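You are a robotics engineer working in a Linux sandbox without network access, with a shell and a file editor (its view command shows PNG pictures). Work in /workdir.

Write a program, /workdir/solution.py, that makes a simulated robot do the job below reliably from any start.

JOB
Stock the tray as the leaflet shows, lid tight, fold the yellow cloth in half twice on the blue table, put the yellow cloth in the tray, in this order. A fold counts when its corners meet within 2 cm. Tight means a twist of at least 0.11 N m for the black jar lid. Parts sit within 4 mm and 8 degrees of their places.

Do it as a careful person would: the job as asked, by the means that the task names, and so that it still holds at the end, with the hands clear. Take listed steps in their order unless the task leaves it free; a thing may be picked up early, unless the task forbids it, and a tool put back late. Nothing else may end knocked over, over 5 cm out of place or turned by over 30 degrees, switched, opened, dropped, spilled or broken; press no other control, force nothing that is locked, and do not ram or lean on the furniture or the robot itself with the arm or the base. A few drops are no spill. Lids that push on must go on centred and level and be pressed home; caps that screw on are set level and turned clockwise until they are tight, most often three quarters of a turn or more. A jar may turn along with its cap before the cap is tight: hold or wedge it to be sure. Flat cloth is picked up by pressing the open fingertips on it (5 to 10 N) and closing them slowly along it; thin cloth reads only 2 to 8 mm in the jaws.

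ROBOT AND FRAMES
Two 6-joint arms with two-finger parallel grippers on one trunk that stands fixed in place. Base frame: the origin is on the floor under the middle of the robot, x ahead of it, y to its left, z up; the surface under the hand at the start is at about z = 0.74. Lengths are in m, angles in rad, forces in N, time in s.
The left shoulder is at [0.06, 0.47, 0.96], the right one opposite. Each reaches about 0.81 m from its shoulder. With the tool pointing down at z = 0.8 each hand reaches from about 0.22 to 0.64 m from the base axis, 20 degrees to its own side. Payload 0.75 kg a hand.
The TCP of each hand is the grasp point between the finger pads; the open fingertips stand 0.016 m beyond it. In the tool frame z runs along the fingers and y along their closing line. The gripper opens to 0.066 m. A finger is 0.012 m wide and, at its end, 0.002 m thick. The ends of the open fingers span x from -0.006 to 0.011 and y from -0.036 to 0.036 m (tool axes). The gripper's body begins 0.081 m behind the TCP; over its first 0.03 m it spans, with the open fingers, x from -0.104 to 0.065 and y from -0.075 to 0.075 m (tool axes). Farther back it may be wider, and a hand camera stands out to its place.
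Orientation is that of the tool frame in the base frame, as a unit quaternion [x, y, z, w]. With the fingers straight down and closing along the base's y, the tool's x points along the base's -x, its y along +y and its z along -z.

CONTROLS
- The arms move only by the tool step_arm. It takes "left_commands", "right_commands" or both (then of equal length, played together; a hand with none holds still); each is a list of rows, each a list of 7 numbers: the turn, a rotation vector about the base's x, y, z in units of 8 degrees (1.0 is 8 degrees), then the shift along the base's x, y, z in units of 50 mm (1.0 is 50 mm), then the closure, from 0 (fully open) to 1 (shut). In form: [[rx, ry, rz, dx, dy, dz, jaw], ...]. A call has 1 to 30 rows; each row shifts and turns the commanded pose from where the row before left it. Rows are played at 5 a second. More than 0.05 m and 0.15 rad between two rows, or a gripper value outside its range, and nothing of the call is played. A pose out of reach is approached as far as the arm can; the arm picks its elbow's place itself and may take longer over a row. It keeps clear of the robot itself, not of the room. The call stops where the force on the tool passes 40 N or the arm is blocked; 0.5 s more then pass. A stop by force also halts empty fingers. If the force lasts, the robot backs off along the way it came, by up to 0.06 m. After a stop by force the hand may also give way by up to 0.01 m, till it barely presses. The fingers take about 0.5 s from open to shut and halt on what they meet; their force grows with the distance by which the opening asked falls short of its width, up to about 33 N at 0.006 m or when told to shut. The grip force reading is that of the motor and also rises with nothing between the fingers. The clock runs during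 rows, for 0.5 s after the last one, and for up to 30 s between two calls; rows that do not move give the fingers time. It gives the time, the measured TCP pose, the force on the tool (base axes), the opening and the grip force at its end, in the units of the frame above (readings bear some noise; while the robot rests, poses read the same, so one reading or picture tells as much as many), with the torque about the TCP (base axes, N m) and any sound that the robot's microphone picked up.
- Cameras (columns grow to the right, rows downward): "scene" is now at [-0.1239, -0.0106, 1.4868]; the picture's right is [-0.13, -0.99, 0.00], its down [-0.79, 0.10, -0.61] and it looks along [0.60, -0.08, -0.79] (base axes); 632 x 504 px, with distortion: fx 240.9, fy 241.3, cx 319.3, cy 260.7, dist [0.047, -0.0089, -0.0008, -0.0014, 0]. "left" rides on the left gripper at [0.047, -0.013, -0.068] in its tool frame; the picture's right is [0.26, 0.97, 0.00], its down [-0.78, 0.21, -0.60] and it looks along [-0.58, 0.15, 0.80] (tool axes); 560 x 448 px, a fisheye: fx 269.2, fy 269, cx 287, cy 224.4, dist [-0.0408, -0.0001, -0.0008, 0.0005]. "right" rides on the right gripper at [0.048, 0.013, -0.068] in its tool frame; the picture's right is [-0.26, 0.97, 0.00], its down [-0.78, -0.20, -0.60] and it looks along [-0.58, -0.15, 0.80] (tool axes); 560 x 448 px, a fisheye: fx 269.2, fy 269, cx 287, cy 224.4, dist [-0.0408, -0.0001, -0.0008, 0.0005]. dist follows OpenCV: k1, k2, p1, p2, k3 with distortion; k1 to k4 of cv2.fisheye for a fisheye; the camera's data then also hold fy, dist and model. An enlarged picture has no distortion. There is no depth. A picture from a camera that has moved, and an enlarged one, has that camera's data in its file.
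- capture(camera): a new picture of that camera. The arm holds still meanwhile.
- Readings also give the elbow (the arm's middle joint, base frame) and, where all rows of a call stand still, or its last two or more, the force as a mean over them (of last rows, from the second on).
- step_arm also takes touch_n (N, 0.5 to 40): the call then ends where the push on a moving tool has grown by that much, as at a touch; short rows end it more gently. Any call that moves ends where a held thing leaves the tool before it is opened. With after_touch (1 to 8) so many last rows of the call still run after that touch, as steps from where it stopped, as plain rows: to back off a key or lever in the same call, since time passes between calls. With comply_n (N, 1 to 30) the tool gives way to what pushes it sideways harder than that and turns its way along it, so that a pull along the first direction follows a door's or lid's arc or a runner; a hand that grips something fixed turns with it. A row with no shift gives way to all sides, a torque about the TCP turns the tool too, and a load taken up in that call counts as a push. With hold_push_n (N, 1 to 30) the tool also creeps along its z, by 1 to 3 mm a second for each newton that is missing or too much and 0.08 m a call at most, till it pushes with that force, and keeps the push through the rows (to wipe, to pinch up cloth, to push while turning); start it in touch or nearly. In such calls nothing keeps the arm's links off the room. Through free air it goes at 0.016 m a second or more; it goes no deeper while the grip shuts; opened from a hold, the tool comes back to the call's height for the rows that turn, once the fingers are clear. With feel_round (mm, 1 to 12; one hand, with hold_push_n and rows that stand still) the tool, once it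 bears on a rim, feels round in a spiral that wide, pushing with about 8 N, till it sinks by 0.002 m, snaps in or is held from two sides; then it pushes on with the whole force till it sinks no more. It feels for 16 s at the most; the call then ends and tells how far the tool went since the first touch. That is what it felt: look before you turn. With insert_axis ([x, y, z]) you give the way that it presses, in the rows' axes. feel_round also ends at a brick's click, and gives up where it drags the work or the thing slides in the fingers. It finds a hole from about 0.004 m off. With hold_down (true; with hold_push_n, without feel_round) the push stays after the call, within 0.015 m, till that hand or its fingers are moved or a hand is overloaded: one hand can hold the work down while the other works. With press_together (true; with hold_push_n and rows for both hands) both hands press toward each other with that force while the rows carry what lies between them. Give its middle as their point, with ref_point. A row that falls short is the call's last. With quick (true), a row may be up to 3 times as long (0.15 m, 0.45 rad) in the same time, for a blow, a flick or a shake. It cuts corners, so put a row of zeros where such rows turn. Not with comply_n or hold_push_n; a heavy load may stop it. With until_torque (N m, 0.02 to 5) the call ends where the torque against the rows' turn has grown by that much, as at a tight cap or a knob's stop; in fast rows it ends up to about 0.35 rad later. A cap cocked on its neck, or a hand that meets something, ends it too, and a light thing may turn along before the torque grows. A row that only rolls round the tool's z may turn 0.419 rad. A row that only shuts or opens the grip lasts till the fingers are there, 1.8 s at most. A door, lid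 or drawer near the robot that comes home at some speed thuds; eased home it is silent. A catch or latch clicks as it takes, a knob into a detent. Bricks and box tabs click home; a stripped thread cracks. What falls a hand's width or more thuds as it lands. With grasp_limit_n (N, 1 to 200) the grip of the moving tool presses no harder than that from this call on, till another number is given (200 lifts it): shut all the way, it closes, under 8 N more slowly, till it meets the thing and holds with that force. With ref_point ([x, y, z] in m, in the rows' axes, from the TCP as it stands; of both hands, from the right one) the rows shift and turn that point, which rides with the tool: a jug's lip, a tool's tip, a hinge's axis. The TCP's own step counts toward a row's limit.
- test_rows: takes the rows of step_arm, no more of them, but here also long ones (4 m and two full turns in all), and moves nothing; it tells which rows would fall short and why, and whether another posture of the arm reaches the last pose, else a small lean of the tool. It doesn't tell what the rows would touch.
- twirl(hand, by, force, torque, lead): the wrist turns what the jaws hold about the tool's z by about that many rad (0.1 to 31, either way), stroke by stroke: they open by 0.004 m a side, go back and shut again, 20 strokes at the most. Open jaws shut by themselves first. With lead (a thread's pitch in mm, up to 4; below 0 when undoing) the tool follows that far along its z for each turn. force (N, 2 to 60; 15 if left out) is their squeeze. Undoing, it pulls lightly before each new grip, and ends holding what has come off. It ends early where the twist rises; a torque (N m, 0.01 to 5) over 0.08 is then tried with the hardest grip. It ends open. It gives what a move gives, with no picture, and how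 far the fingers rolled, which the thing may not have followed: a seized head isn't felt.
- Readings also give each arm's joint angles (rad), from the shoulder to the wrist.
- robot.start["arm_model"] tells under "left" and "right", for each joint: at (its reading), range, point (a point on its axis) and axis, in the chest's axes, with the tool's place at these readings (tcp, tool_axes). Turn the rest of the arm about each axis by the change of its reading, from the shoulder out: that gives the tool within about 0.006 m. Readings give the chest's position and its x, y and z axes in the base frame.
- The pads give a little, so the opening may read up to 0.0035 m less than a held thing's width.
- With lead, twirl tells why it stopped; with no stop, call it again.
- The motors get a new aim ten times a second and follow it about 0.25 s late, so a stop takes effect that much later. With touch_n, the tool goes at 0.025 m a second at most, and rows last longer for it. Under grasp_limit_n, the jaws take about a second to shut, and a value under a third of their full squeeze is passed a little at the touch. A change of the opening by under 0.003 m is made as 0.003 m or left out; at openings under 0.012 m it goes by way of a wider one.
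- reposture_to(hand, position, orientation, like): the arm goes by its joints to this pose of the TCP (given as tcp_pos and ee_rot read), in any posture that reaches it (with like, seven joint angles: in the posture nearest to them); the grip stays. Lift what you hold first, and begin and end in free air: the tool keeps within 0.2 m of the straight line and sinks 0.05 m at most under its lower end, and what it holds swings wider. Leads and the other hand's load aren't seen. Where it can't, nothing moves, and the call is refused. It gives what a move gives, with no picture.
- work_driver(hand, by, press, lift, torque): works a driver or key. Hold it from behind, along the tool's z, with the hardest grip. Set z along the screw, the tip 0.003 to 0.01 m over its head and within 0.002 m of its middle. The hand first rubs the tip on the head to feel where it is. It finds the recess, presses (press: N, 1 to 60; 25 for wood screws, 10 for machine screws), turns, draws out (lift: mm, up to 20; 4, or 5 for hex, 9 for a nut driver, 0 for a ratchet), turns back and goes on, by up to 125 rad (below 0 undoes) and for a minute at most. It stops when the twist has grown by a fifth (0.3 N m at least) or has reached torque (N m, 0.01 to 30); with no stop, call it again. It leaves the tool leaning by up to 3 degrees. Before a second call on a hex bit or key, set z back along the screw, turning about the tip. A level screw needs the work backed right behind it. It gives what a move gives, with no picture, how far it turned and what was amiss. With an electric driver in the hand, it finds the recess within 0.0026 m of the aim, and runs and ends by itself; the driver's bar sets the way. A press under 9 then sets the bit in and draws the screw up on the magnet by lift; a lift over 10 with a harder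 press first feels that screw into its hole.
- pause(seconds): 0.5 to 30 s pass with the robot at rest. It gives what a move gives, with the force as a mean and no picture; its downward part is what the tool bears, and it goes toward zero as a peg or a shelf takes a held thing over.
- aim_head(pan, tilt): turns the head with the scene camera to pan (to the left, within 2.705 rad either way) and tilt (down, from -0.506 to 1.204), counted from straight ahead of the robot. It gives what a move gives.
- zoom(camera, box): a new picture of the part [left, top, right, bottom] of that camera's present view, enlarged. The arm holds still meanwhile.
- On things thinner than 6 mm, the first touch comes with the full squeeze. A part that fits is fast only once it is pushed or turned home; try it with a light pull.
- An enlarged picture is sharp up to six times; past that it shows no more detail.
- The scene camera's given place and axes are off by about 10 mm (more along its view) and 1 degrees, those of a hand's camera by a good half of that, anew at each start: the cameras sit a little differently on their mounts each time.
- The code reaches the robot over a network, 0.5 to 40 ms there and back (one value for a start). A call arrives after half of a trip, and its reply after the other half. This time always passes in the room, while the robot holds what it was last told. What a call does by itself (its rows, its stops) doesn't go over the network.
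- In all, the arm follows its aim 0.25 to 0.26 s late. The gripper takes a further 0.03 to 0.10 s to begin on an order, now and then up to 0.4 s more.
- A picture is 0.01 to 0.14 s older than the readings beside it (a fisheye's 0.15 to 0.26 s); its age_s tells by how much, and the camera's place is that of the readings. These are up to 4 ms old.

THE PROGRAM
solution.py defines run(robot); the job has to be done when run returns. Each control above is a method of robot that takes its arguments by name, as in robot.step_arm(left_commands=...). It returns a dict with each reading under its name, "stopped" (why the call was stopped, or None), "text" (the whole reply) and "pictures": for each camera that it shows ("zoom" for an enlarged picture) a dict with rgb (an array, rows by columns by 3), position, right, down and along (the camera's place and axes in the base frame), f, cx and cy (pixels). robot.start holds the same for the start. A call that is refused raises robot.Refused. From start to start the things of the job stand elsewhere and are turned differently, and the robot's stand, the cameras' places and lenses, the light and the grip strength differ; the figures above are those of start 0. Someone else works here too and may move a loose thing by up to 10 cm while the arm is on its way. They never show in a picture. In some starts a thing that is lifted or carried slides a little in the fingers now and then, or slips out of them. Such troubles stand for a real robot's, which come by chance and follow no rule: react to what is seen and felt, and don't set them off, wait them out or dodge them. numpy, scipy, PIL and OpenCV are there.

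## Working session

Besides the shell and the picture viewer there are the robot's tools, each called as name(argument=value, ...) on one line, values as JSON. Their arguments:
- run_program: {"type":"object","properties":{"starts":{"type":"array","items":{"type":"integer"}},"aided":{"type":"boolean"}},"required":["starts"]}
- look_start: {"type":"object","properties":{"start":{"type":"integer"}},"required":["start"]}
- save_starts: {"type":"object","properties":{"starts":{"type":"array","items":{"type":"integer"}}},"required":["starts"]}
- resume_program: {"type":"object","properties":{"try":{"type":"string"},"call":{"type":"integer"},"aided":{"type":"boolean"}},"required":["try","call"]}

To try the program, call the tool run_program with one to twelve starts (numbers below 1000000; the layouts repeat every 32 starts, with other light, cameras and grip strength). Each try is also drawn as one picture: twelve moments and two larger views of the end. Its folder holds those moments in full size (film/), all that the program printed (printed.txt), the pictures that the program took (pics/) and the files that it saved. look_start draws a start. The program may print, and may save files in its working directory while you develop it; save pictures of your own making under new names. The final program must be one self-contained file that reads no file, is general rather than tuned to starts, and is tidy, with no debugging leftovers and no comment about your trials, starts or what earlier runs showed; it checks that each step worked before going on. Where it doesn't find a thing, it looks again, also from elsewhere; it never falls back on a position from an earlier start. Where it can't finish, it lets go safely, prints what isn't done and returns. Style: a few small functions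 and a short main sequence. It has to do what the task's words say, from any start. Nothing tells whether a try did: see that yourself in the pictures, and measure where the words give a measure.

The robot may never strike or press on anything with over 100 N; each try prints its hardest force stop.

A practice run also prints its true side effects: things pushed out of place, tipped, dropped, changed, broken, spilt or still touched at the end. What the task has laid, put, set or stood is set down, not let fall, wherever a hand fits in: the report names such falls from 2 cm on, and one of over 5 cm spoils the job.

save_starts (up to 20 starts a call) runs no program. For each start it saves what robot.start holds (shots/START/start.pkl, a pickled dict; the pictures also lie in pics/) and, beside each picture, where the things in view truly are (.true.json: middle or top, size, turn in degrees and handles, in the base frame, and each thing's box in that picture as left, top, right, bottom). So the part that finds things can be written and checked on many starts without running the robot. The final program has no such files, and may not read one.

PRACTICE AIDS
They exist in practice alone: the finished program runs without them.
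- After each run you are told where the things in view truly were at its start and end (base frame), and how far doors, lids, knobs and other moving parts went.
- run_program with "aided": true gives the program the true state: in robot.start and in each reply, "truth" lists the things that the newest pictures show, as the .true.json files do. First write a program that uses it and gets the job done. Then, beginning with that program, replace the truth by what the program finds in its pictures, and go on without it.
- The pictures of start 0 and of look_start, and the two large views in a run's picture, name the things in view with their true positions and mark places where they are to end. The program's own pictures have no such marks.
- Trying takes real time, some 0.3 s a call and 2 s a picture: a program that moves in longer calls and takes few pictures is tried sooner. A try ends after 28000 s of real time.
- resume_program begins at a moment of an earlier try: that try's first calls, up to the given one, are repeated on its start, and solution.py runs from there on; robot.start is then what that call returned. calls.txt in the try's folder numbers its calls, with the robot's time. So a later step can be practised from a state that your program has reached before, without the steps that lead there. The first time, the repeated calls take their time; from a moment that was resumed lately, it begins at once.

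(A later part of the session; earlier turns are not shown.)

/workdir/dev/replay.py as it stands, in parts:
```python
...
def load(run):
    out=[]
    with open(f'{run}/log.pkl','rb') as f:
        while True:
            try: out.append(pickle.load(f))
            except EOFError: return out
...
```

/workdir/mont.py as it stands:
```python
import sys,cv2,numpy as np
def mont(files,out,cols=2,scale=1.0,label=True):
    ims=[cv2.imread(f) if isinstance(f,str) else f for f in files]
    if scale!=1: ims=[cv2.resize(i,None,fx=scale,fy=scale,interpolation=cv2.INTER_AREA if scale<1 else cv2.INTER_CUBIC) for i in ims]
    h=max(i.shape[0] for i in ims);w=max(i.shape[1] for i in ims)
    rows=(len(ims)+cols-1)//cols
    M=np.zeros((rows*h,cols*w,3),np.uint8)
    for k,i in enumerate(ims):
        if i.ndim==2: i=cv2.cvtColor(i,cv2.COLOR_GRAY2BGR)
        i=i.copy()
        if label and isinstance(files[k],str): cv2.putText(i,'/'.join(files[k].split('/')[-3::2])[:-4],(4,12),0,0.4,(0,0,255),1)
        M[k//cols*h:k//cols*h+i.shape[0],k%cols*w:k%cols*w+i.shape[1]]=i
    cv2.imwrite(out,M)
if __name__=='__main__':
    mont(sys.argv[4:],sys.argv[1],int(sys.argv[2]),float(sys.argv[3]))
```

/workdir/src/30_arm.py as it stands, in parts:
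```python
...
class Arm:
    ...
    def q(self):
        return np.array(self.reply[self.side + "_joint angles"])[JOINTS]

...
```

```bash
cd /workdir && cat src/70_stock.py exp/stock.py dev/harness.py build.py
```

```text
# ---------------------------------------------------------------- stocking the tray

DEPTH = 0.022  # of the holes
PLAY = 0.016  # how much wider than a part the fingers open


def opening(part, play=PLAY):
    return min(2 * part.girth(part.grip) + play, OPEN)


def effort(arm, pose, width, things):
    """The cost of working at this pose: infinite where the arm cannot get or the hand does not fit."""
    if arm.stretch(pose) > REACH:
        return np.inf
    room = min(clearance(raised(pose, up), width, things) for up in (0, 0.03))
    if room < 0.003:
        return np.inf
    return arm.strain(pose) + 0.1 * arm.strain(arm.within_reach(raised(pose, 0.06))) + 0.01 / min(room, 0.02)


def holds(part, pose):
    """Ways to take the part at this pose: (lean, tool pose) for the fingers round its gripping height."""
    if pose[2, 2] > 0.5:
        ways = [(lean, heading) for lean in (0, 10, 20, 30, 36, 42) for heading in range(0, 360, 15)]
    else:
        ways = [(lean, bearing(pose[:3, 2]) + flip) for lean in (-28, -20, 0, 15, 30) for flip in (0, 180)]
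    return [(lean, tool(apply(pose, UP * part.grip), heading, lean) @ frame(-PINCH)) for lean, heading in ways]


def best_placing(arm, part, held, goals, things):
    """The cheapest of the goal poses for a part with this pose in the tool: (cost, tool pose)."""
    poses = [goal @ inv(held) for goal in goals]
    return min(((effort(arm, pose, opening(part, 0.008), things), pose) for pose in poses), key=lambda p: p[0])


def best_move(bench, arm, part, pose, goals):
    """The cheapest way for an arm to take the part at `pose` to one of the goals: (cost, tool pose to take it)."""
    things, best, placings = bench.obstacles(part), (np.inf, None), {}
    for lean, hand in holds(part, pose):
        cost = effort(arm, hand, opening(part), things) + abs(lean) / 15
        if cost < best[0]:
            key = lean if pose[2, 2] > 0.5 else hand.tobytes()
            if key not in placings:
                placings[key] = best_placing(arm, part, inv(hand) @ pose, goals, things)[0]
            best = min(best, (cost + placings[key], hand), key=lambda b: b[0])
    return best


def spins(pose):
    return [pose @ frame(turn=np.radians(spin) * UP) for spin in range(0, 360, 15)]


def seat(bench, part):
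    """The part's pose when it is in its place."""
    if part.name == "lid":
        return raised(frame(bench.parts[0].pose[:3, 3]), 0.04)
    return frame(bench.tray.hole(part.name) - DEPTH * UP)


def plan(bench, part):
    """Arm, tool pose to take the part, and its goals: its seat or else a free spot that suits the right arm."""
    seats = spins(seat(bench, part))
    cost, hand = best_move(bench, bench.right, part, part.pose, seats)
    if cost < 6:
        return bench.right, hand, seats
    spots = bench.table_places(0.02, 0.05)
    room = cKDTree(bench.obstacles(part)[:, :2]).query(spots[:, :2])[0]
    far = np.max([length(spots - arm.shoulder) for arm in bench.arms], 0)
    best = (cost, bench.right, hand, seats)
    for spot in spots[np.argsort(far - 2 * np.minimum(room, 0.07))[:12]]:
        for heading in [None] if part.pose[2, 2] > 0.5 else range(-135, 180, 45):
            stance = part.stance(heading)
            pose = shifted(stance, spot - apply(stance, UP * part.height / 2) * [1, 1, 0])
            later = best_move(bench, bench.right, part, pose, seats)[0] + 2
            if later < best[0]:
                goals = spins(pose) if heading is None else [shifted(
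                    frame(turn=np.radians(heading - bearing(part.pose[:3, 2])) * UP) @ frame(turn=turn_of(part.pose)), pose[:3, 3])]
                for arm in bench.arms:
                    now, hand = best_move(bench, arm, part, part.pose, goals)
                    best = min(best, (later + now / 4, arm, hand, goals), key=lambda b: b[0])
        if best[3] is not seats:
            break
    if best[0] == np.inf:
        raise Trouble(f"no hand can get at the {part.name}")
    return best[1:]


def take(bench, arm, part, hand):
    """Grip the part, checking by the hand's camera that it is still there; gives its pose in the tool."""
    held = inv(hand) @ part.pose
    top = apply(part.pose, part.surface()[0])[:, 2].max()
    arm.closure = 1 - opening(part) / OPEN
    bench.travel(arm, arm.within_reach(raised(hand, top + 0.03 - hand[2, 3])))
    for _ in range(4):
        pose, share = part.refine([arm.look()], part.pose, reach=0.008)
        trace("take", part.name, round(share, 2), np.round(gap(part.pose, pose)[:3] * 1000, 1), np.round(gap(pose @ inv(held), arm.pose) * 1000, 1))  #DEV
        if share < 0.5:
            break
        part.pose, hand = pose, pose @ inv(held)
        miss = gap(arm.pose, hand)[:3]
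        if length(miss[:2]) < 0.002 and abs(miss[2]) < 0.003:
            held = inv(arm.pose) @ pose
            if abs(arm.grip(0, 5) - 2 * part.girth(part.grip) + 0.001) < 0.004:
                held[1, 3] -= apply(held, UP * part.grip)[1]
                return held
            arm.grip(opening(part))
            break
        if miss[2] < -0.02:
            arm.move(raised(hand, -0.7 * miss[2]), raised(hand, 0.008), speed=0.12)
        arm.settle(hand, along=0.0015)
    arm.move(arm.within_reach(raised(arm.pose, 0.08)))
    return None


def let_go(arm, part):
    arm.grip(opening(part, 0.01))
    arm.move(raised(arm.pose, 0.02), speed=0.08)
    arm.move(arm.within_reach(raised(arm.pose, 0.05)))


def sight_held(bench, arm, part, held):
    """The part's pose in the tool as the hand's and the head's cameras show it now; None if it is not there."""
    hand = arm.pose
    views = [arm.look(), bench.look(apply(hand @ held, UP * part.height / 2), 0.05)]
    views[1].hand, views[1].width = hand, arm.width
    pose, share = part.refine(views, hand @ held, [0.004, 0.001, 0.004, 0.015, 0.15, 0.015], hand)
    trace("held", part.name, round(share, 2), np.round(gap(held, inv(hand) @ pose) * ([1e3] * 3 + [57] * 3), 1))  #DEV
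    keep("held", (part.name, pose, [(v.pose, v.hand) for v in views], bench.tray.pose))  #DEV
    return inv(hand) @ pose if share > 0.35 else None


def lower(arm, pose, step=0.006):
    """Go down to the pose in short steps that correct sideways; gives how far above it the hand was halted."""
    for _ in range(30):
        before = arm.pose[2, 3] - pose[2, 3]
        if before < 0.0008:
            break
        down = min(before, step)
        arm.move(raised(pose, before - down), speed=0.06)
        if arm.pose[2, 3] - pose[2, 3] > before - 0.3 * down and down > 0.002:
            break
    return arm.pose[2, 3] - pose[2, 3]


def put(bench, arm, part, held, goals):
    """Carry the part to the best of the goals and lower it there; gives whether it got there."""
    things = bench.obstacles(part)
    rim = DEPTH if bench.tray.covers(goals[0][:3, 3]) and part.name != "lid" else 0.012 * (part.name == "lid")
    hand = best_placing(arm, part, held, goals, things)[1]
    arm.move(raised(arm.pose, 0.012), speed=0.1)
    if bench.travel(arm, arm.within_reach(raised(hand, rim + 0.03)), (part, held)):
        return False
    for attempt in range(4):
        arm.move(raised(hand, rim + 0.012), speed=0.1)
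        held = sight_held(bench, arm, part, held)
        if held is None:
            return False
        hand = best_placing(arm, part, held, goals, things)[1]
        arm.settle(raised(hand, rim + 0.004), 0.0005, 0.002)
        short = lower(arm, raised(hand, -0.008))
        trace("put", part.name, round(short - 0.008, 4))  #DEV
        if short < 0.008 + max(rim / 2, 0.004):
            part.pose = arm.pose @ held
            return True
    return False


def stock(bench, part):
    """Bring a part to its place, by way of a free spot if the right hand cannot take it there at once."""
    for _ in range(7):
        bench.survey(part)
        arm, hand, goals = plan(bench, part)
        trace("plan", part.name, arm.side, hand[:3, 3], np.round(hand[:3, 2], 2), goals[0][:3, 3])  #DEV
        held = take(bench, arm, part, hand)
        if held is None:
            continue
        done = put(bench, arm, part, held, goals)
        if done and part.name == "lid" and bench.tray.covers(part.pose[:3, 3]):
            bench.loose.remove(part)
            return
        let_go(arm, part)
        if done and bench.tray.covers(part.pose[:3, 3]):
            bench.loose.remove(part)
            return
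    raise Trouble(f"the {part.name} could not be brought to its place")


def report(b):
    for n in ('white tester jar','black jar lid','tester spray','orange roll-on','massage stick','wooden tray'):
        t=truth(n); trace('truth',n,t['centre'],t['yaw'],t['tilt'])
def run(robot):
    robot=Rec(robot); b=Bench(robot)
    b.park(); b.find_tray(); b.calibrate(); b.map_table()
    keep('cal',dict(left=b.left.error,right=b.right.error,correction=b.correction,tray=b.tray.pose,head=b.head))
    try:
        for p in b.parts:
            stock(b,p)
            if p.name=='lid': let_go(b.right,p)
            b.look(b.tray.hole('spray'),0.12); report(b)
    except Trouble as e: print(e)
    b.park()
import pickle, time, os, sys, traceback
np.set_printoptions(precision=4, suppress=True, linewidth=200)
REC = None
def trace(*a):
    if REC: REC.log(*a)
    elif os.environ.get('TRACE'): print(*a)
def keep(name, thing):
    if REC: pickle.dump(thing, open(f'{REC.n:04d}_{name}.pkl', 'wb'))
def draw(name, image):
    if REC: cv2.imwrite(f'{REC.n:04d}_{name}.png', np.uint8(np.clip(image, 0, 255))[..., ::-1])
def truth(name):
    return REC.truth.get(name)
class Rec:
    def __init__(s, robot):
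        global REC
        REC = s; s.truth = {}
        s._r = robot; s.Refused = robot.Refused; s.start = robot.start; s.n = 0; s.t0 = time.time()
        s.f = open('log.pkl', 'wb'); s.txt = open('log.txt', 'w'); s._dump('start', {}, robot.start); s.last = robot.start
    def _dump(s, name, kw, r):
        q = {k: v for k, v in r.items() if k != 'pictures'}
        q['pictures'] = {k: {a: b for a, b in v.items() if a != 'rgb'} for k, v in r.get('pictures', {}).items()}
        for k, v in r.get('pictures', {}).items(): cv2.imwrite(f'p{s.n:04d}_{k}.png', np.asarray(v['rgb'])[..., ::-1], [cv2.IMWRITE_PNG_COMPRESSION, 1])
        for t in r.get('truth', None) or []: s.truth[t['name']] = t
        pickle.dump((s.n, name, kw, q), s.f); s.f.flush()
    def log(s, *a):
        print(f'[{s.n} t={s.last.get("time", 0):.0f}]', *a, file=s.txt, flush=True)
    def __getattr__(s, name):
        fn = getattr(s._r, name)
        def call(**kw):
            r = fn(**kw); s.n += 1; s._dump(name, kw, r)
            if 'time' in r: s.last = r
            return r
        return call
"""joins src/*.py; `python3 build.py` gives the final program, `python3 build.py exp/x.py` a practice program"""
import sys,glob,re
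text=''.join(open(f).read() for f in sorted(glob.glob('/workdir/src/*.py')))
if len(sys.argv)>1:
    text+='\n\n'+open('/workdir/dev/harness.py').read()+'\n\n'+open(sys.argv[1]).read()
    open('/workdir/solution.py','w').write(text)
    open('/workdir/dev/sol.py','w').write(text)
else:
    text=''.join(l for l in text.splitlines(True) if not l.rstrip().endswith('#DEV')).rstrip()+'\n'
    open('/workdir/solution.py','w').write(text)
compile(text,'solution.py','exec')
```

View /workdir/start0/pics/000_scene.png

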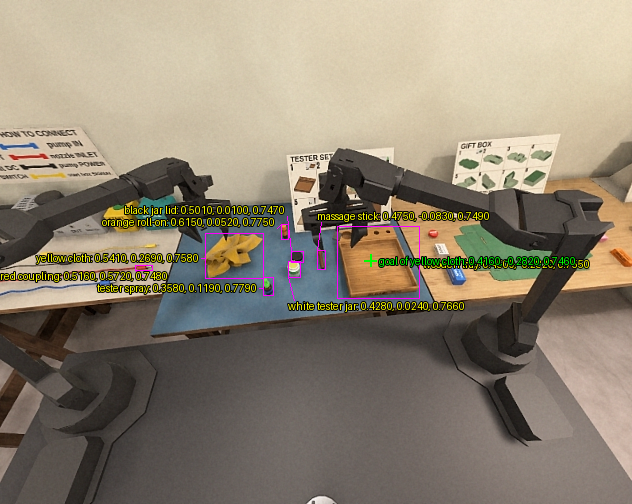

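```bash
cd /workdir && ls runs runs/011_start34 | head -80; cat shots/0/pics/*scene*.true.json 2>/dev/null | python3 -c "
import sys,json
for t in json.load(sys.stdin):
    if 'cloth' in t['name'] or 'tray' in t['name']: print(json.dumps(t))
"; cat dev/replay.py
```

```text
runs:
002_start1
004_start1
005_start1
006_start1
007_start1
007_start2
007_start3
008_start2
008_start3
009_start1
009_start12
009_start8
010_start32
010_start34
010_start35
010_start36
010_start37
010_start38
010_start39
010_start41
010_start50
010_start51
010_start54
010_start55
011_start34
011_start35
011_start54

runs/011_start34:
0045_cal.pkl
0062_held.pkl
0086_held.pkl
0121_held.pkl
0132_held.pkl
0143_held.pkl
0154_held.pkl
calls.txt
film
film.png
log.pkl
log.txt
p0000_left.png
p0000_right.png
p0000_scene.png
p0004_scene.png
p0005_zoom.png
p0008_left.png
p0011_left.png
p0014_left.png
p0017_left.png
p0020_left.png
p0023_left.png
p0027_right.png
p0030_right.png
p0033_right.png
p0036_right.png
p0039_right.png
p0042_right.png
p0044_scene.png
p0045_zoom.png
p0047_zoom.png
p0050_left.png
p0055_left.png
p0061_left.png
p0062_zoom.png
p0072_zoom.png
p0075_right.png
p0079_right.png
p0085_right.png
p0086_zoom.png
p0101_zoom.png
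p0103_zoom.png
p0106_right.png
p0114_right.png
p0120_right.png
p0121_zoom.png
p0131_right.png
p0132_zoom.png
p0142_right.png
import sys; sys.path.insert(0,'/workdir/dev')
import numpy as np, pickle, cv2, glob, os
import sol
from sol import *
def load(run):
    out=[]
    with open(f'{run}/log.pkl','rb') as f:
        while True:
            try: out.append(pickle.load(f))
            except EOFError: return out
def withpics(run,entry):
    n,name,kw,r=entry; r=dict(r); r['pictures']={k:dict(v,rgb=cv2.imread(f'{run}/p{n:04d}_{k}.png')[...,::-1].copy()) for k,v in r['pictures'].items()}
    return r
class Replay:
    """gives back the logged replies in order, whatever is asked"""
    class Refused(Exception): pass
    def __init__(s,run):
        s.run=run; s.log=load(run); s.start=withpics(run,s.log[0]); s.n=0
    def __getattr__(s,name):
        def call(**kw):
            while True:
                s.n+=1
                if s.log[s.n][1]==name or name=='step_arm': break
            if s.log[s.n][1]!=name: s.n-=1; return s.last
            r=withpics(s.run,s.log[s.n])
            if name=='step_arm':
                while s.log[s.n+1][1]=='step_arm' and False: s.n+=1
                s.last=r
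            return r
        return call
def truths(log):
    t={}
    for n,name,kw,r in log:
        for x in r.get('truth') or []: t[x['name']]=x
    return t
def dots(view,pts,col=(255,0,0),scale=2,img=None):
    if img is None: img=cv2.resize(np.uint8(view.rgb),None,fx=scale,fy=scale,interpolation=cv2.INTER_CUBIC)
    for u in (view.project(pts).reshape(-1,2)+0.5)*scale-0.5:
        if abs(u).max()<1e4: cv2.circle(img,(int(u[0]*16),int(u[1]*16)),16,col,-1,cv2.LINE_AA,4)
    return img
def save(name,*imgs,cols=None):
    cols=cols or len(imgs); h=max(i.shape[0] for i in imgs); w=max(i.shape[1] for i in imgs); rows=-(-len(imgs)//cols)
    out=np.zeros((h*rows,w*cols,3),np.uint8)
    for k,i in enumerate(imgs):
        i=np.uint8(np.clip(i,0,255)); i=i if i.ndim==3 else np.dstack([i]*3)
        out[k//cols*h:k//cols*h+i.shape[0],k%cols*w:k%cols*w+i.shape[1]]=i
    cv2.imwrite(name,out[...,::-1])
def hand_views(run,side,arm,upto=10**9):
    log=load(run); out=[]; last=log[0][3]
    for e in log[1:]:
        if e[0]>upto: break
        if e[1]=='step_arm': last=e[3]
        if e[1] in('capture','zoom') and e[2]['camera']==side:
            arm.reply=last; p=list(withpics(run,e)['pictures'].values())[0]
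            v=View(p,arm.camera_correction(arm.q,arm.error),arm.pose,arm.width); v.q=arm.q; v.n=e[0]; out.append(v)
    return out
def recal(run,upto=44):
    rb=Replay(run); b=Bench(rb)
    rb.n=[e[0] for e in rb.log if e[1]=='aim_head'][0]-1
    b.find_tray()
    views=[(a,v) for a in b.arms for v in hand_views(run,a.side,a,upto)[:6]]
    b.fit(views); b.views=views
    return bTraceback (most recent call last):
  File "<string>", line 4, in <module>
    if 'cloth' in t['name'] or 'tray' in t['name']: print(json.dumps(t))
                  ~^^^^^^^^
TypeError: string indices must be integers, not 'str'
```

```bash
cd /workdir && python3 -c "
import json,glob
for s in (0,1,2):
    f=glob.glob(f'shots/{s}/pics/*scene*.true.json')[0]
    d=json.load(open(f))
    print(d.keys() if isinstance(d,dict) else '')
    for k,v in d.items():
        if isinstance(v,list):
            for t in v:
                if isinstance(t,dict) and ('cloth' in t.get('name','')): print(json.dumps(t))
        else: print(k,v)
"; ls runs/010_start34; cat exp/survey.py; cat runs/011_start34/calls.txt | sed -n 40,50p
```

```text
dict_keys(['time_s', 'things'])
time_s 0.0
{"name": "yellow cloth", "centre": [0.541, 0.269, 0.758], "corners": [[0.48, 0.22, 0.764], [0.619, 0.146, 0.741], [0.648, 0.301, 0.744], [0.442, 0.336, 0.742]], "top_z": 0.801, "own_corners": [[0.503, 0.198, 0.741], [0.442, 0.336, 0.742], [0.588, 0.251, 0.767], [0.619, 0.146, 0.741]], "lies_open": 0.29, "box": [205, 233, 263, 278]}
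dict_keys(['time_s', 'things'])
time_s 0.0
{"name": "yellow cloth", "centre": [0.548, 0.353, 0.757], "corners": [[0.487, 0.294, 0.76], [0.615, 0.229, 0.742], [0.657, 0.377, 0.745], [0.51, 0.438, 0.758]], "top_z": 0.803, "own_corners": [[0.504, 0.285, 0.741], [0.478, 0.408, 0.769], [0.589, 0.332, 0.768], [0.615, 0.229, 0.742]], "lies_open": 0.28, "box": [192, 248, 269, 292]}
dict_keys(['time_s', 'things'])
time_s 0.0
{"name": "yellow cloth", "centre": [0.57, 0.298, 0.758], "corners": [[0.494, 0.272, 0.76], [0.627, 0.163, 0.741], [0.683, 0.315, 0.753], [0.494, 0.38, 0.742]], "top_z": 0.798, "own_corners": [[0.517, 0.238, 0.741], [0.494, 0.38, 0.742], [0.631, 0.268, 0.755], [0.627, 0.163, 0.741]], "lies_open": 0.28, "box": [214, 235, 283, 274]}
0043_cal.pkl
calls.txt
film
film.png
log.pkl
log.txt
p0000_left.png
p0000_right.png
p0000_scene.png
p0004_scene.png
p0005_zoom.png
p0008_left.png
p0011_left.png
p0014_left.png
p0017_left.png
p0020_left.png
p0023_left.png
p0027_right.png
p0030_right.png
p0033_right.png
p0036_right.png
p0039_right.png
p0042_right.png
p0044_scene.png
p0045_zoom.png
p0046_zoom.png
p0047_zoom.png
p0048_zoom.png
p0049_zoom.png
p0050_zoom.png
p0051_zoom.png
pics
printed.txt
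solution.py
def run(robot):
    robot=Rec(robot); b=Bench(robot)
    b.park(); b.find_tray(); b.calibrate()
    keep('cal',dict(left=b.left.error,right=b.right.error,correction=b.correction,tray=b.tray.pose,head=b.head))
    b.look(); b.look((0.5,0.05,0.76),0.36); b.look((0.55,0.33,0.76),0.17)
    for n in ('white tester jar','tester spray','orange roll-on','massage stick','black jar lid'):
        b.look(np.array(truth(n)['centre']),0.05)
40 46.1 s step_arm
41 46.8 s step_arm
42 46.8 s capture
43 48.7 s step_arm
44 54.4 s capture
45 54.4 s zoom
46 55.5 s step_arm
47 55.5 s zoom
48 60.9 s step_arm
49 61.6 s step_arm
50 61.7 s capture
```

```bash
cd /workdir && python3 mont.py /tmp/m.png 4 0.75 $(for s in 32 34 35 36 37 38 39 41 50 51 54 55; do ls runs/010_start$s/p00*_zoom.png | sed -n 3p; done)
```

```text
(no output)
```

View /tmp/m.png

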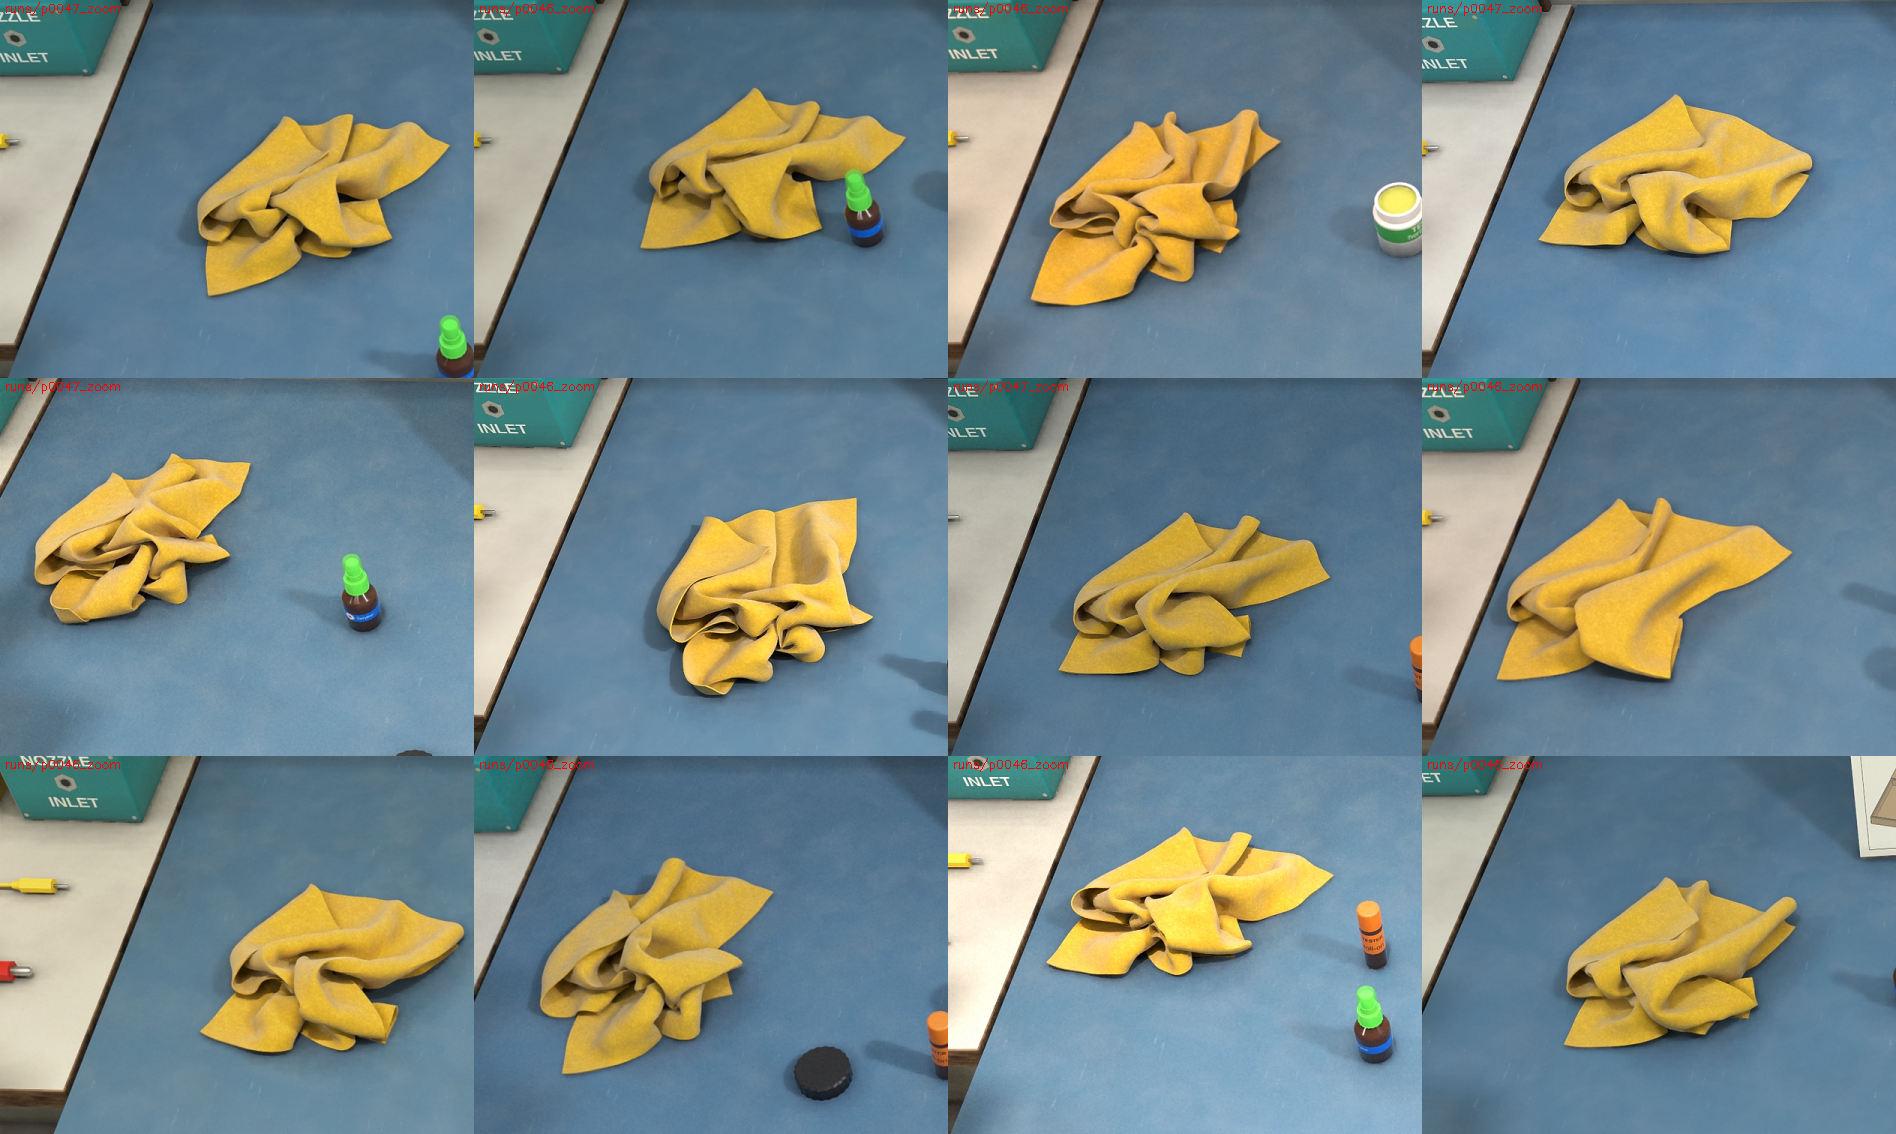

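```bash
cd /workdir && cat runs/011_start35/printed.txt | tail -15; python3 - <<'E'
import sys; sys.path.insert(0,'dev')
from replay import *
log=load('runs/011_start35')
for n,name,kw,r in log:
    if name=='step_arm' and (r['stopped'] or 0):
        for k in range(n-3,n+1):
            e=log[k]; q=e[3]
            if e[1]!='step_arm': continue
            side='left' if 'left_commands' in e[2] else 'right'
            rows=np.array(e[2][side+'_commands'])
            print(k,side,len(rows),q['time'],q[side+'_tcp_pos'],q[side+'_grip_width'],q[side+'_grip_force'],q['stopped'])
        print(r['text'][:600]); print()
E
```

```text
no hand can get at the jar
82 right 5 96.7 [0.3895, -0.0245, 0.7864] 0.0426 33.3 None
83 right 1 97.5 [0.3893, -0.026, 0.7934] 0.0426 32.7 None
84 right 10 99.5 [0.4811, -0.0922, 0.8903] 0.0 24.0 stopped in row 6 (right hand): the held thing left the tool; the commanded pose is now the measured one
time: 99.5
left_tcp_pos: [0.3004, 0.4408, 1.0843]
left_ee_rot: [0.006, 0.999, -0.032, -0.01]
left_ft_force: [-2.0, -0.6, -1.6]
left_ft_torque: [-0.03, -0.12, -0.01]
left_grip_width: 0.0547
left_grip_force: 0.1
left_joint angles: [0.066, -0.374, 0.0, 1.869, 0.065, 1.663, 0.059]
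left_elbow: [0.0059, 0.4741, 1.2611]
right_tcp_pos: [0.4811, -0.0922, 0.8903]
right_ee_rot: [-0.292, 0.953, 0.026, 0.073]
right_ft_force: [-0.5, -0.9, 0.1]
right_ft_torque: [0.01, -0.06, -0.01]
right_grip_width: 0.0
right_grip_force: 24.0
right_joint angles: [0.737, 0.714, 0.0, 1.059, -0.016, 1.215, 0.147]
right_elbow: [

139 right 5 180.6 [0.4422, -0.0659, 0.7753] 0.0426 32.7 None
140 right 1 181.4 [0.4413, -0.0667, 0.7811] 0.0426 32.9 None
141 right 18 183.9 [0.4201, -0.0474, 0.8096] 0.0 23.3 stopped in row 8 (right hand): the held thing left the tool; the commanded pose is now the measured one
time: 183.9
left_tcp_pos: [0.3007, 0.4411, 1.0839]
left_ee_rot: [0.006, 0.999, -0.031, -0.011]
left_ft_force: [-0.4, -0.6, 1.0]
left_ft_torque: [0.0, -0.01, 0.02]
left_grip_width: 0.0547
left_grip_force: 0.1
left_joint angles: [0.066, -0.372, 0.0, 1.869, 0.065, 1.665, 0.059]
left_elbow: [0.007, 0.4739, 1.2611]
right_tcp_pos: [0.4201, -0.0474, 0.8096]
right_ee_rot: [-0.217, 0.976, 0.014, -0.031]
right_ft_force: [-1.0, -0.9, 0.2]
right_ft_torque: [0.06, 0.03, -0.01]
right_grip_width: 0.0
right_grip_force: 23.3
right_joint angles: [0.843, 0.92, 0.0, 0.941, 0.061, 1.318, 0.387]
right_elbow: [0.242
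```

View /workdir/runs/011_start35/film.png

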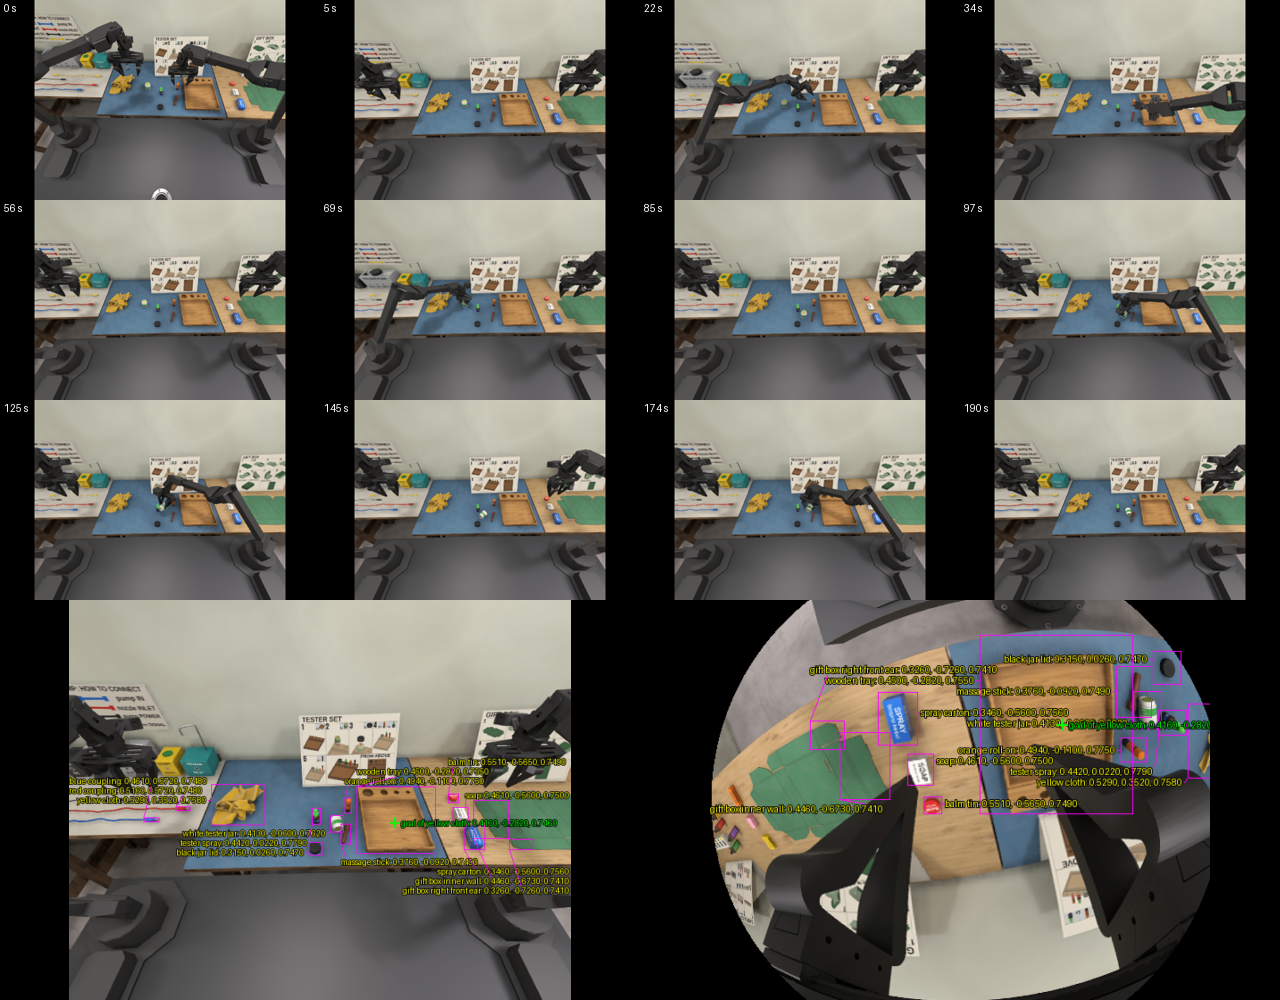

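```bash
cd /workdir && ls runs/002_start1 runs/004_start1 | head -40; ls pics; python3 - <<'E'
import json,glob
for s in range(32):
    f=glob.glob(f'shots/{s}/pics/*scene*.true.json')[0]
    d={t['name']:t for t in json.load(open(f))['things']}
    t=d['wooden tray']
    if abs(t['centre'][0]-0.45)>0.01 or abs(t['centre'][1]+0.282)>0.01 or s==0: print(s,t)
E
```

```text
runs/002_start1:
pics

runs/004_start1:
film
film.png
pics
printed.txt
solution.py
0 {'name': 'wooden tray', 'centre': [0.45, -0.282, 0.755], 'size': [0.24, 0.308, 0.03], 'yaw': -90.0, 'tilt': 0, 'foot_top_z': [0.74, 0.77], 'box': [337, 226, 419, 298]}
5 {'name': 'wooden tray', 'centre': [0.45, -0.182, 0.755], 'size': [0.24, 0.308, 0.03], 'yaw': -90.0, 'tilt': 0, 'foot_top_z': [0.74, 0.77], 'box': [382, 208, 476, 312]}
8 {'name': 'wooden tray', 'centre': [0.5, -0.232, 0.755], 'size': [0.24, 0.308, 0.03], 'yaw': -90.0, 'tilt': 0, 'foot_top_z': [0.74, 0.77], 'box': [333, 222, 404, 285]}Traceback (most recent call last):
  File "<stdin>", line 5, in <module>
KeyError: 'wooden tray'
```

```bash
cd /workdir && python3 - <<'E'
import json,glob
for s in range(32):
    d={}
    for f in glob.glob(f'shots/{s}/pics/*.true.json'):
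        d.update({t['name']:t for t in json.load(open(f))['things']})
    g=lambda n:(str(d[n]['centre'][:2])+('' if n!='massage stick' else ' %4d'%d[n]['yaw'])) if n in d else '-'
    print(s,*[g(n) for n in ('wooden tray','white tester jar','black jar lid','tester spray','orange roll-on','massage stick','yellow cloth')])
E
ls runs/002_start1/pics runs/004_start1/pics | head -30
```

```text
0 [0.45, -0.282] [0.428, 0.024] [0.501, 0.01] [0.358, 0.119] [0.615, 0.052] [0.475, -0.083]  -88 [0.541, 0.269]
1 [0.45, -0.282] [0.428, 0.22] [0.347, 0.009] [0.39, 0.119] [0.472, 0.031] [0.454, -0.083]  -62 [0.548, 0.353]
2 [0.45, -0.282] [0.544, 0.084] [0.459, 0.07] [0.508, 0.185] [0.28, 0.043] [0.412, -0.047]  -74 [0.57, 0.298]
3 [0.45, -0.282] [0.498, 0.133] [0.315, 0.026] [0.442, 0.022] [0.492, -0.109] [0.376, -0.092] -107 [0.529, 0.352]
4 [0.45, -0.282] [0.551, -0.107] [0.455, 0.05] [0.302, 0.171] [0.328, 0.053] [0.358, -0.083] -127 [0.563, 0.325]
5 [0.45, -0.182] [0.507, 0.015] [0.341, 0.144] [0.508, 0.206] [0.418, -0.022] [0.405, 0.033] -100 [0.585, 0.425]
6 [0.45, -0.282] [0.568, -0.085] [0.475, 0.018] [0.434, 0.092] [0.378, 0.063] [0.479, -0.067]  -75 [0.518, 0.277]
7 [0.45, -0.282] [0.506, -0.073] [0.638, 0.079] [0.513, 0.01] [0.417, 0.1] [0.414, -0.114]  -78 [0.512, 0.324]
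8 [0.5, -0.232] [0.502, 0.214] [0.538, 0.003] [0.611, 0.081] [0.343, 0.042] [0.431, 0.026] -119 [0.587, 0.379]
9 [0.45, -0.282] [0.433, 0.078] [0.35, -0.015] [0.511, -0.054] [0.507, 0.097] [0.355, -0.115]  -87 [0.519, 0.363]
10 [0.45, -0.282] [0.53, 0.08] [0.42, 0.078] [0.336, 0.063] [0.479, 0.159] [0.374, -0.119]  -88 [0.557, 0.35]
11 [0.45, -0.282] [0.469, 0.085] [0.382, 0.143] [0.563, 0.013] [0.508, -0.128] [0.363, -0.04]  -94 [0.57, 0.308]
12 [0.45, -0.282] [0.387, 0.266] [0.463, 0.118] [0.573, 0.106] [0.315, 0.107] [0.479, -0.024] -113 [0.474, 0.326]
13 [0.45, -0.282] [0.518, 0.048] [0.293, -0.068] [0.498, -0.118] [0.366, -0.017] [0.49, -0.044]  -61 [0.565, 0.259]
14 [0.45, -0.282] [0.397, 0.121] [0.554, 0.027] [0.488, 0.066] [0.488, -0.028] [0.494, -0.103]  -87 [0.562, 0.341]
15 [0.45, -0.282] [0.372, 0.169] [0.305, -0.01] [0.615, 0.053] [0.391, 0.055] [0.471, -0.04]  -98 [0.559, 0.315]
16 [0.45, -0.282] [0.555, -0.018] [0.437, 0.038] [0.482, -0.07] [0.466, 0.108] [0.361, -0.092] -118 [0.528, 0.27]
17 [0.45, -0.282] [0.355, -0.017] [0.523, 0.029] [0.395, 0.083] [0.525, -0.053] [0.408, -0.086]  -76 [0.566, 0.311]
18 - [0.57, 0.025] [0.521, -0.062] [0.495, -0.16] [0.379, -0.088] [0.412, -0.151] -123 [0.515, 0.242]
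19 [0.45, -0.232] [0.483, 0.062] [0.419, 0.208] [0.29, 0.131] [0.425, 0.106] [0.501, -0.01] -110 [0.532, 0.38]
20 [0.45, -0.282] [0.48, 0.061] [0.546, -0.047] [0.389, 0.111] [0.375, -0.005] [0.503, -0.119] -104 [0.527, 0.377]
21 [0.45, -0.282] [0.324, 0.017] [0.523, -0.05] [0.468, 0.039] [0.587, -0.061] [0.371, -0.096]  -57 [0.551, 0.333]
22 - [0.499, 0.01] [0.576, -0.104] [0.444, 0.144] [0.545, 0.153] [0.435, -0.09]  -56 [0.602, 0.344]
23 [0.5, -0.232] [0.608, 0.054] [0.399, 0.058] [0.499, 0.106] [0.521, -0.084] [0.438, -0.044]  -82 [0.521, 0.32]
24 [0.45, -0.282] [0.509, 0.019] [0.307, -0.066] [0.539, -0.108] [0.451, 0.102] [0.399, -0.024]  -90 [0.486, 0.333]
25 [0.45, -0.282] [0.379, 0.008] [0.379, 0.158] [0.297, 0.156] [0.578, 0.002] [0.471, -0.075]  -58 [0.604, 0.329]
26 [0.45, -0.282] [0.468, 0.084] [0.521, -0.109] [0.435, 0.211] [0.413, 0.01] [0.365, -0.05]  -69 [0.559, 0.321]
27 [0.45, -0.282] [0.384, 0.052] [0.302, 0.192] [0.569, 0.072] [0.526, -0.001] [0.359, -0.033] -114 [0.563, 0.347]
28 [0.45, -0.282] [0.449, -0.001] [0.643, 0.101] [0.545, 0.019] [0.346, 0.172] [0.352, -0.075] -115 [0.49, 0.308]
29 [0.45, -0.282] [0.489, -0.107] [0.325, 0.052] [0.487, 0.057] [0.604, 0.045] [0.384, -0.12]  -73 [0.567, 0.266]
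30 [0.45, -0.282] [0.561, 0.021] [0.448, 0.041] [0.514, -0.098] [0.291, 0.155] [0.395, -0.104]  -65 [0.503, 0.327]
31 [0.45, -0.282] [0.549, -0.058] [0.403, 0.112] [0.471, -0.009] [0.474, -0.12] [0.385, -0.015] -116 [0.513, 0.307]
runs/002_start1/pics:
000_left.json
000_left.png
000_right.json
000_right.png
000_scene.json
000_scene.png

runs/004_start1/pics:
000_left.json
000_left.png
000_right.json
000_right.png
000_scene.json
000_scene.png
```

```bash
cd /workdir && ls runs/005_start1 runs/006_start1 | head -40; python3 mont.py /tmp/m.png 2 1 runs/011_start34/p0045_zoom.png runs/011_start34/p0154_zoom.png runs/011_start34/p0153_right.png runs/011_start34/p0085_right.png
```

```text
runs/005_start1:
calls.txt
film
film.png
pics
printed.txt
solution.py

runs/006_start1:
calls.txt
film
film.png
fits.pkl
log.pkl
log.txt
pics
printed.txt
solution.py
```

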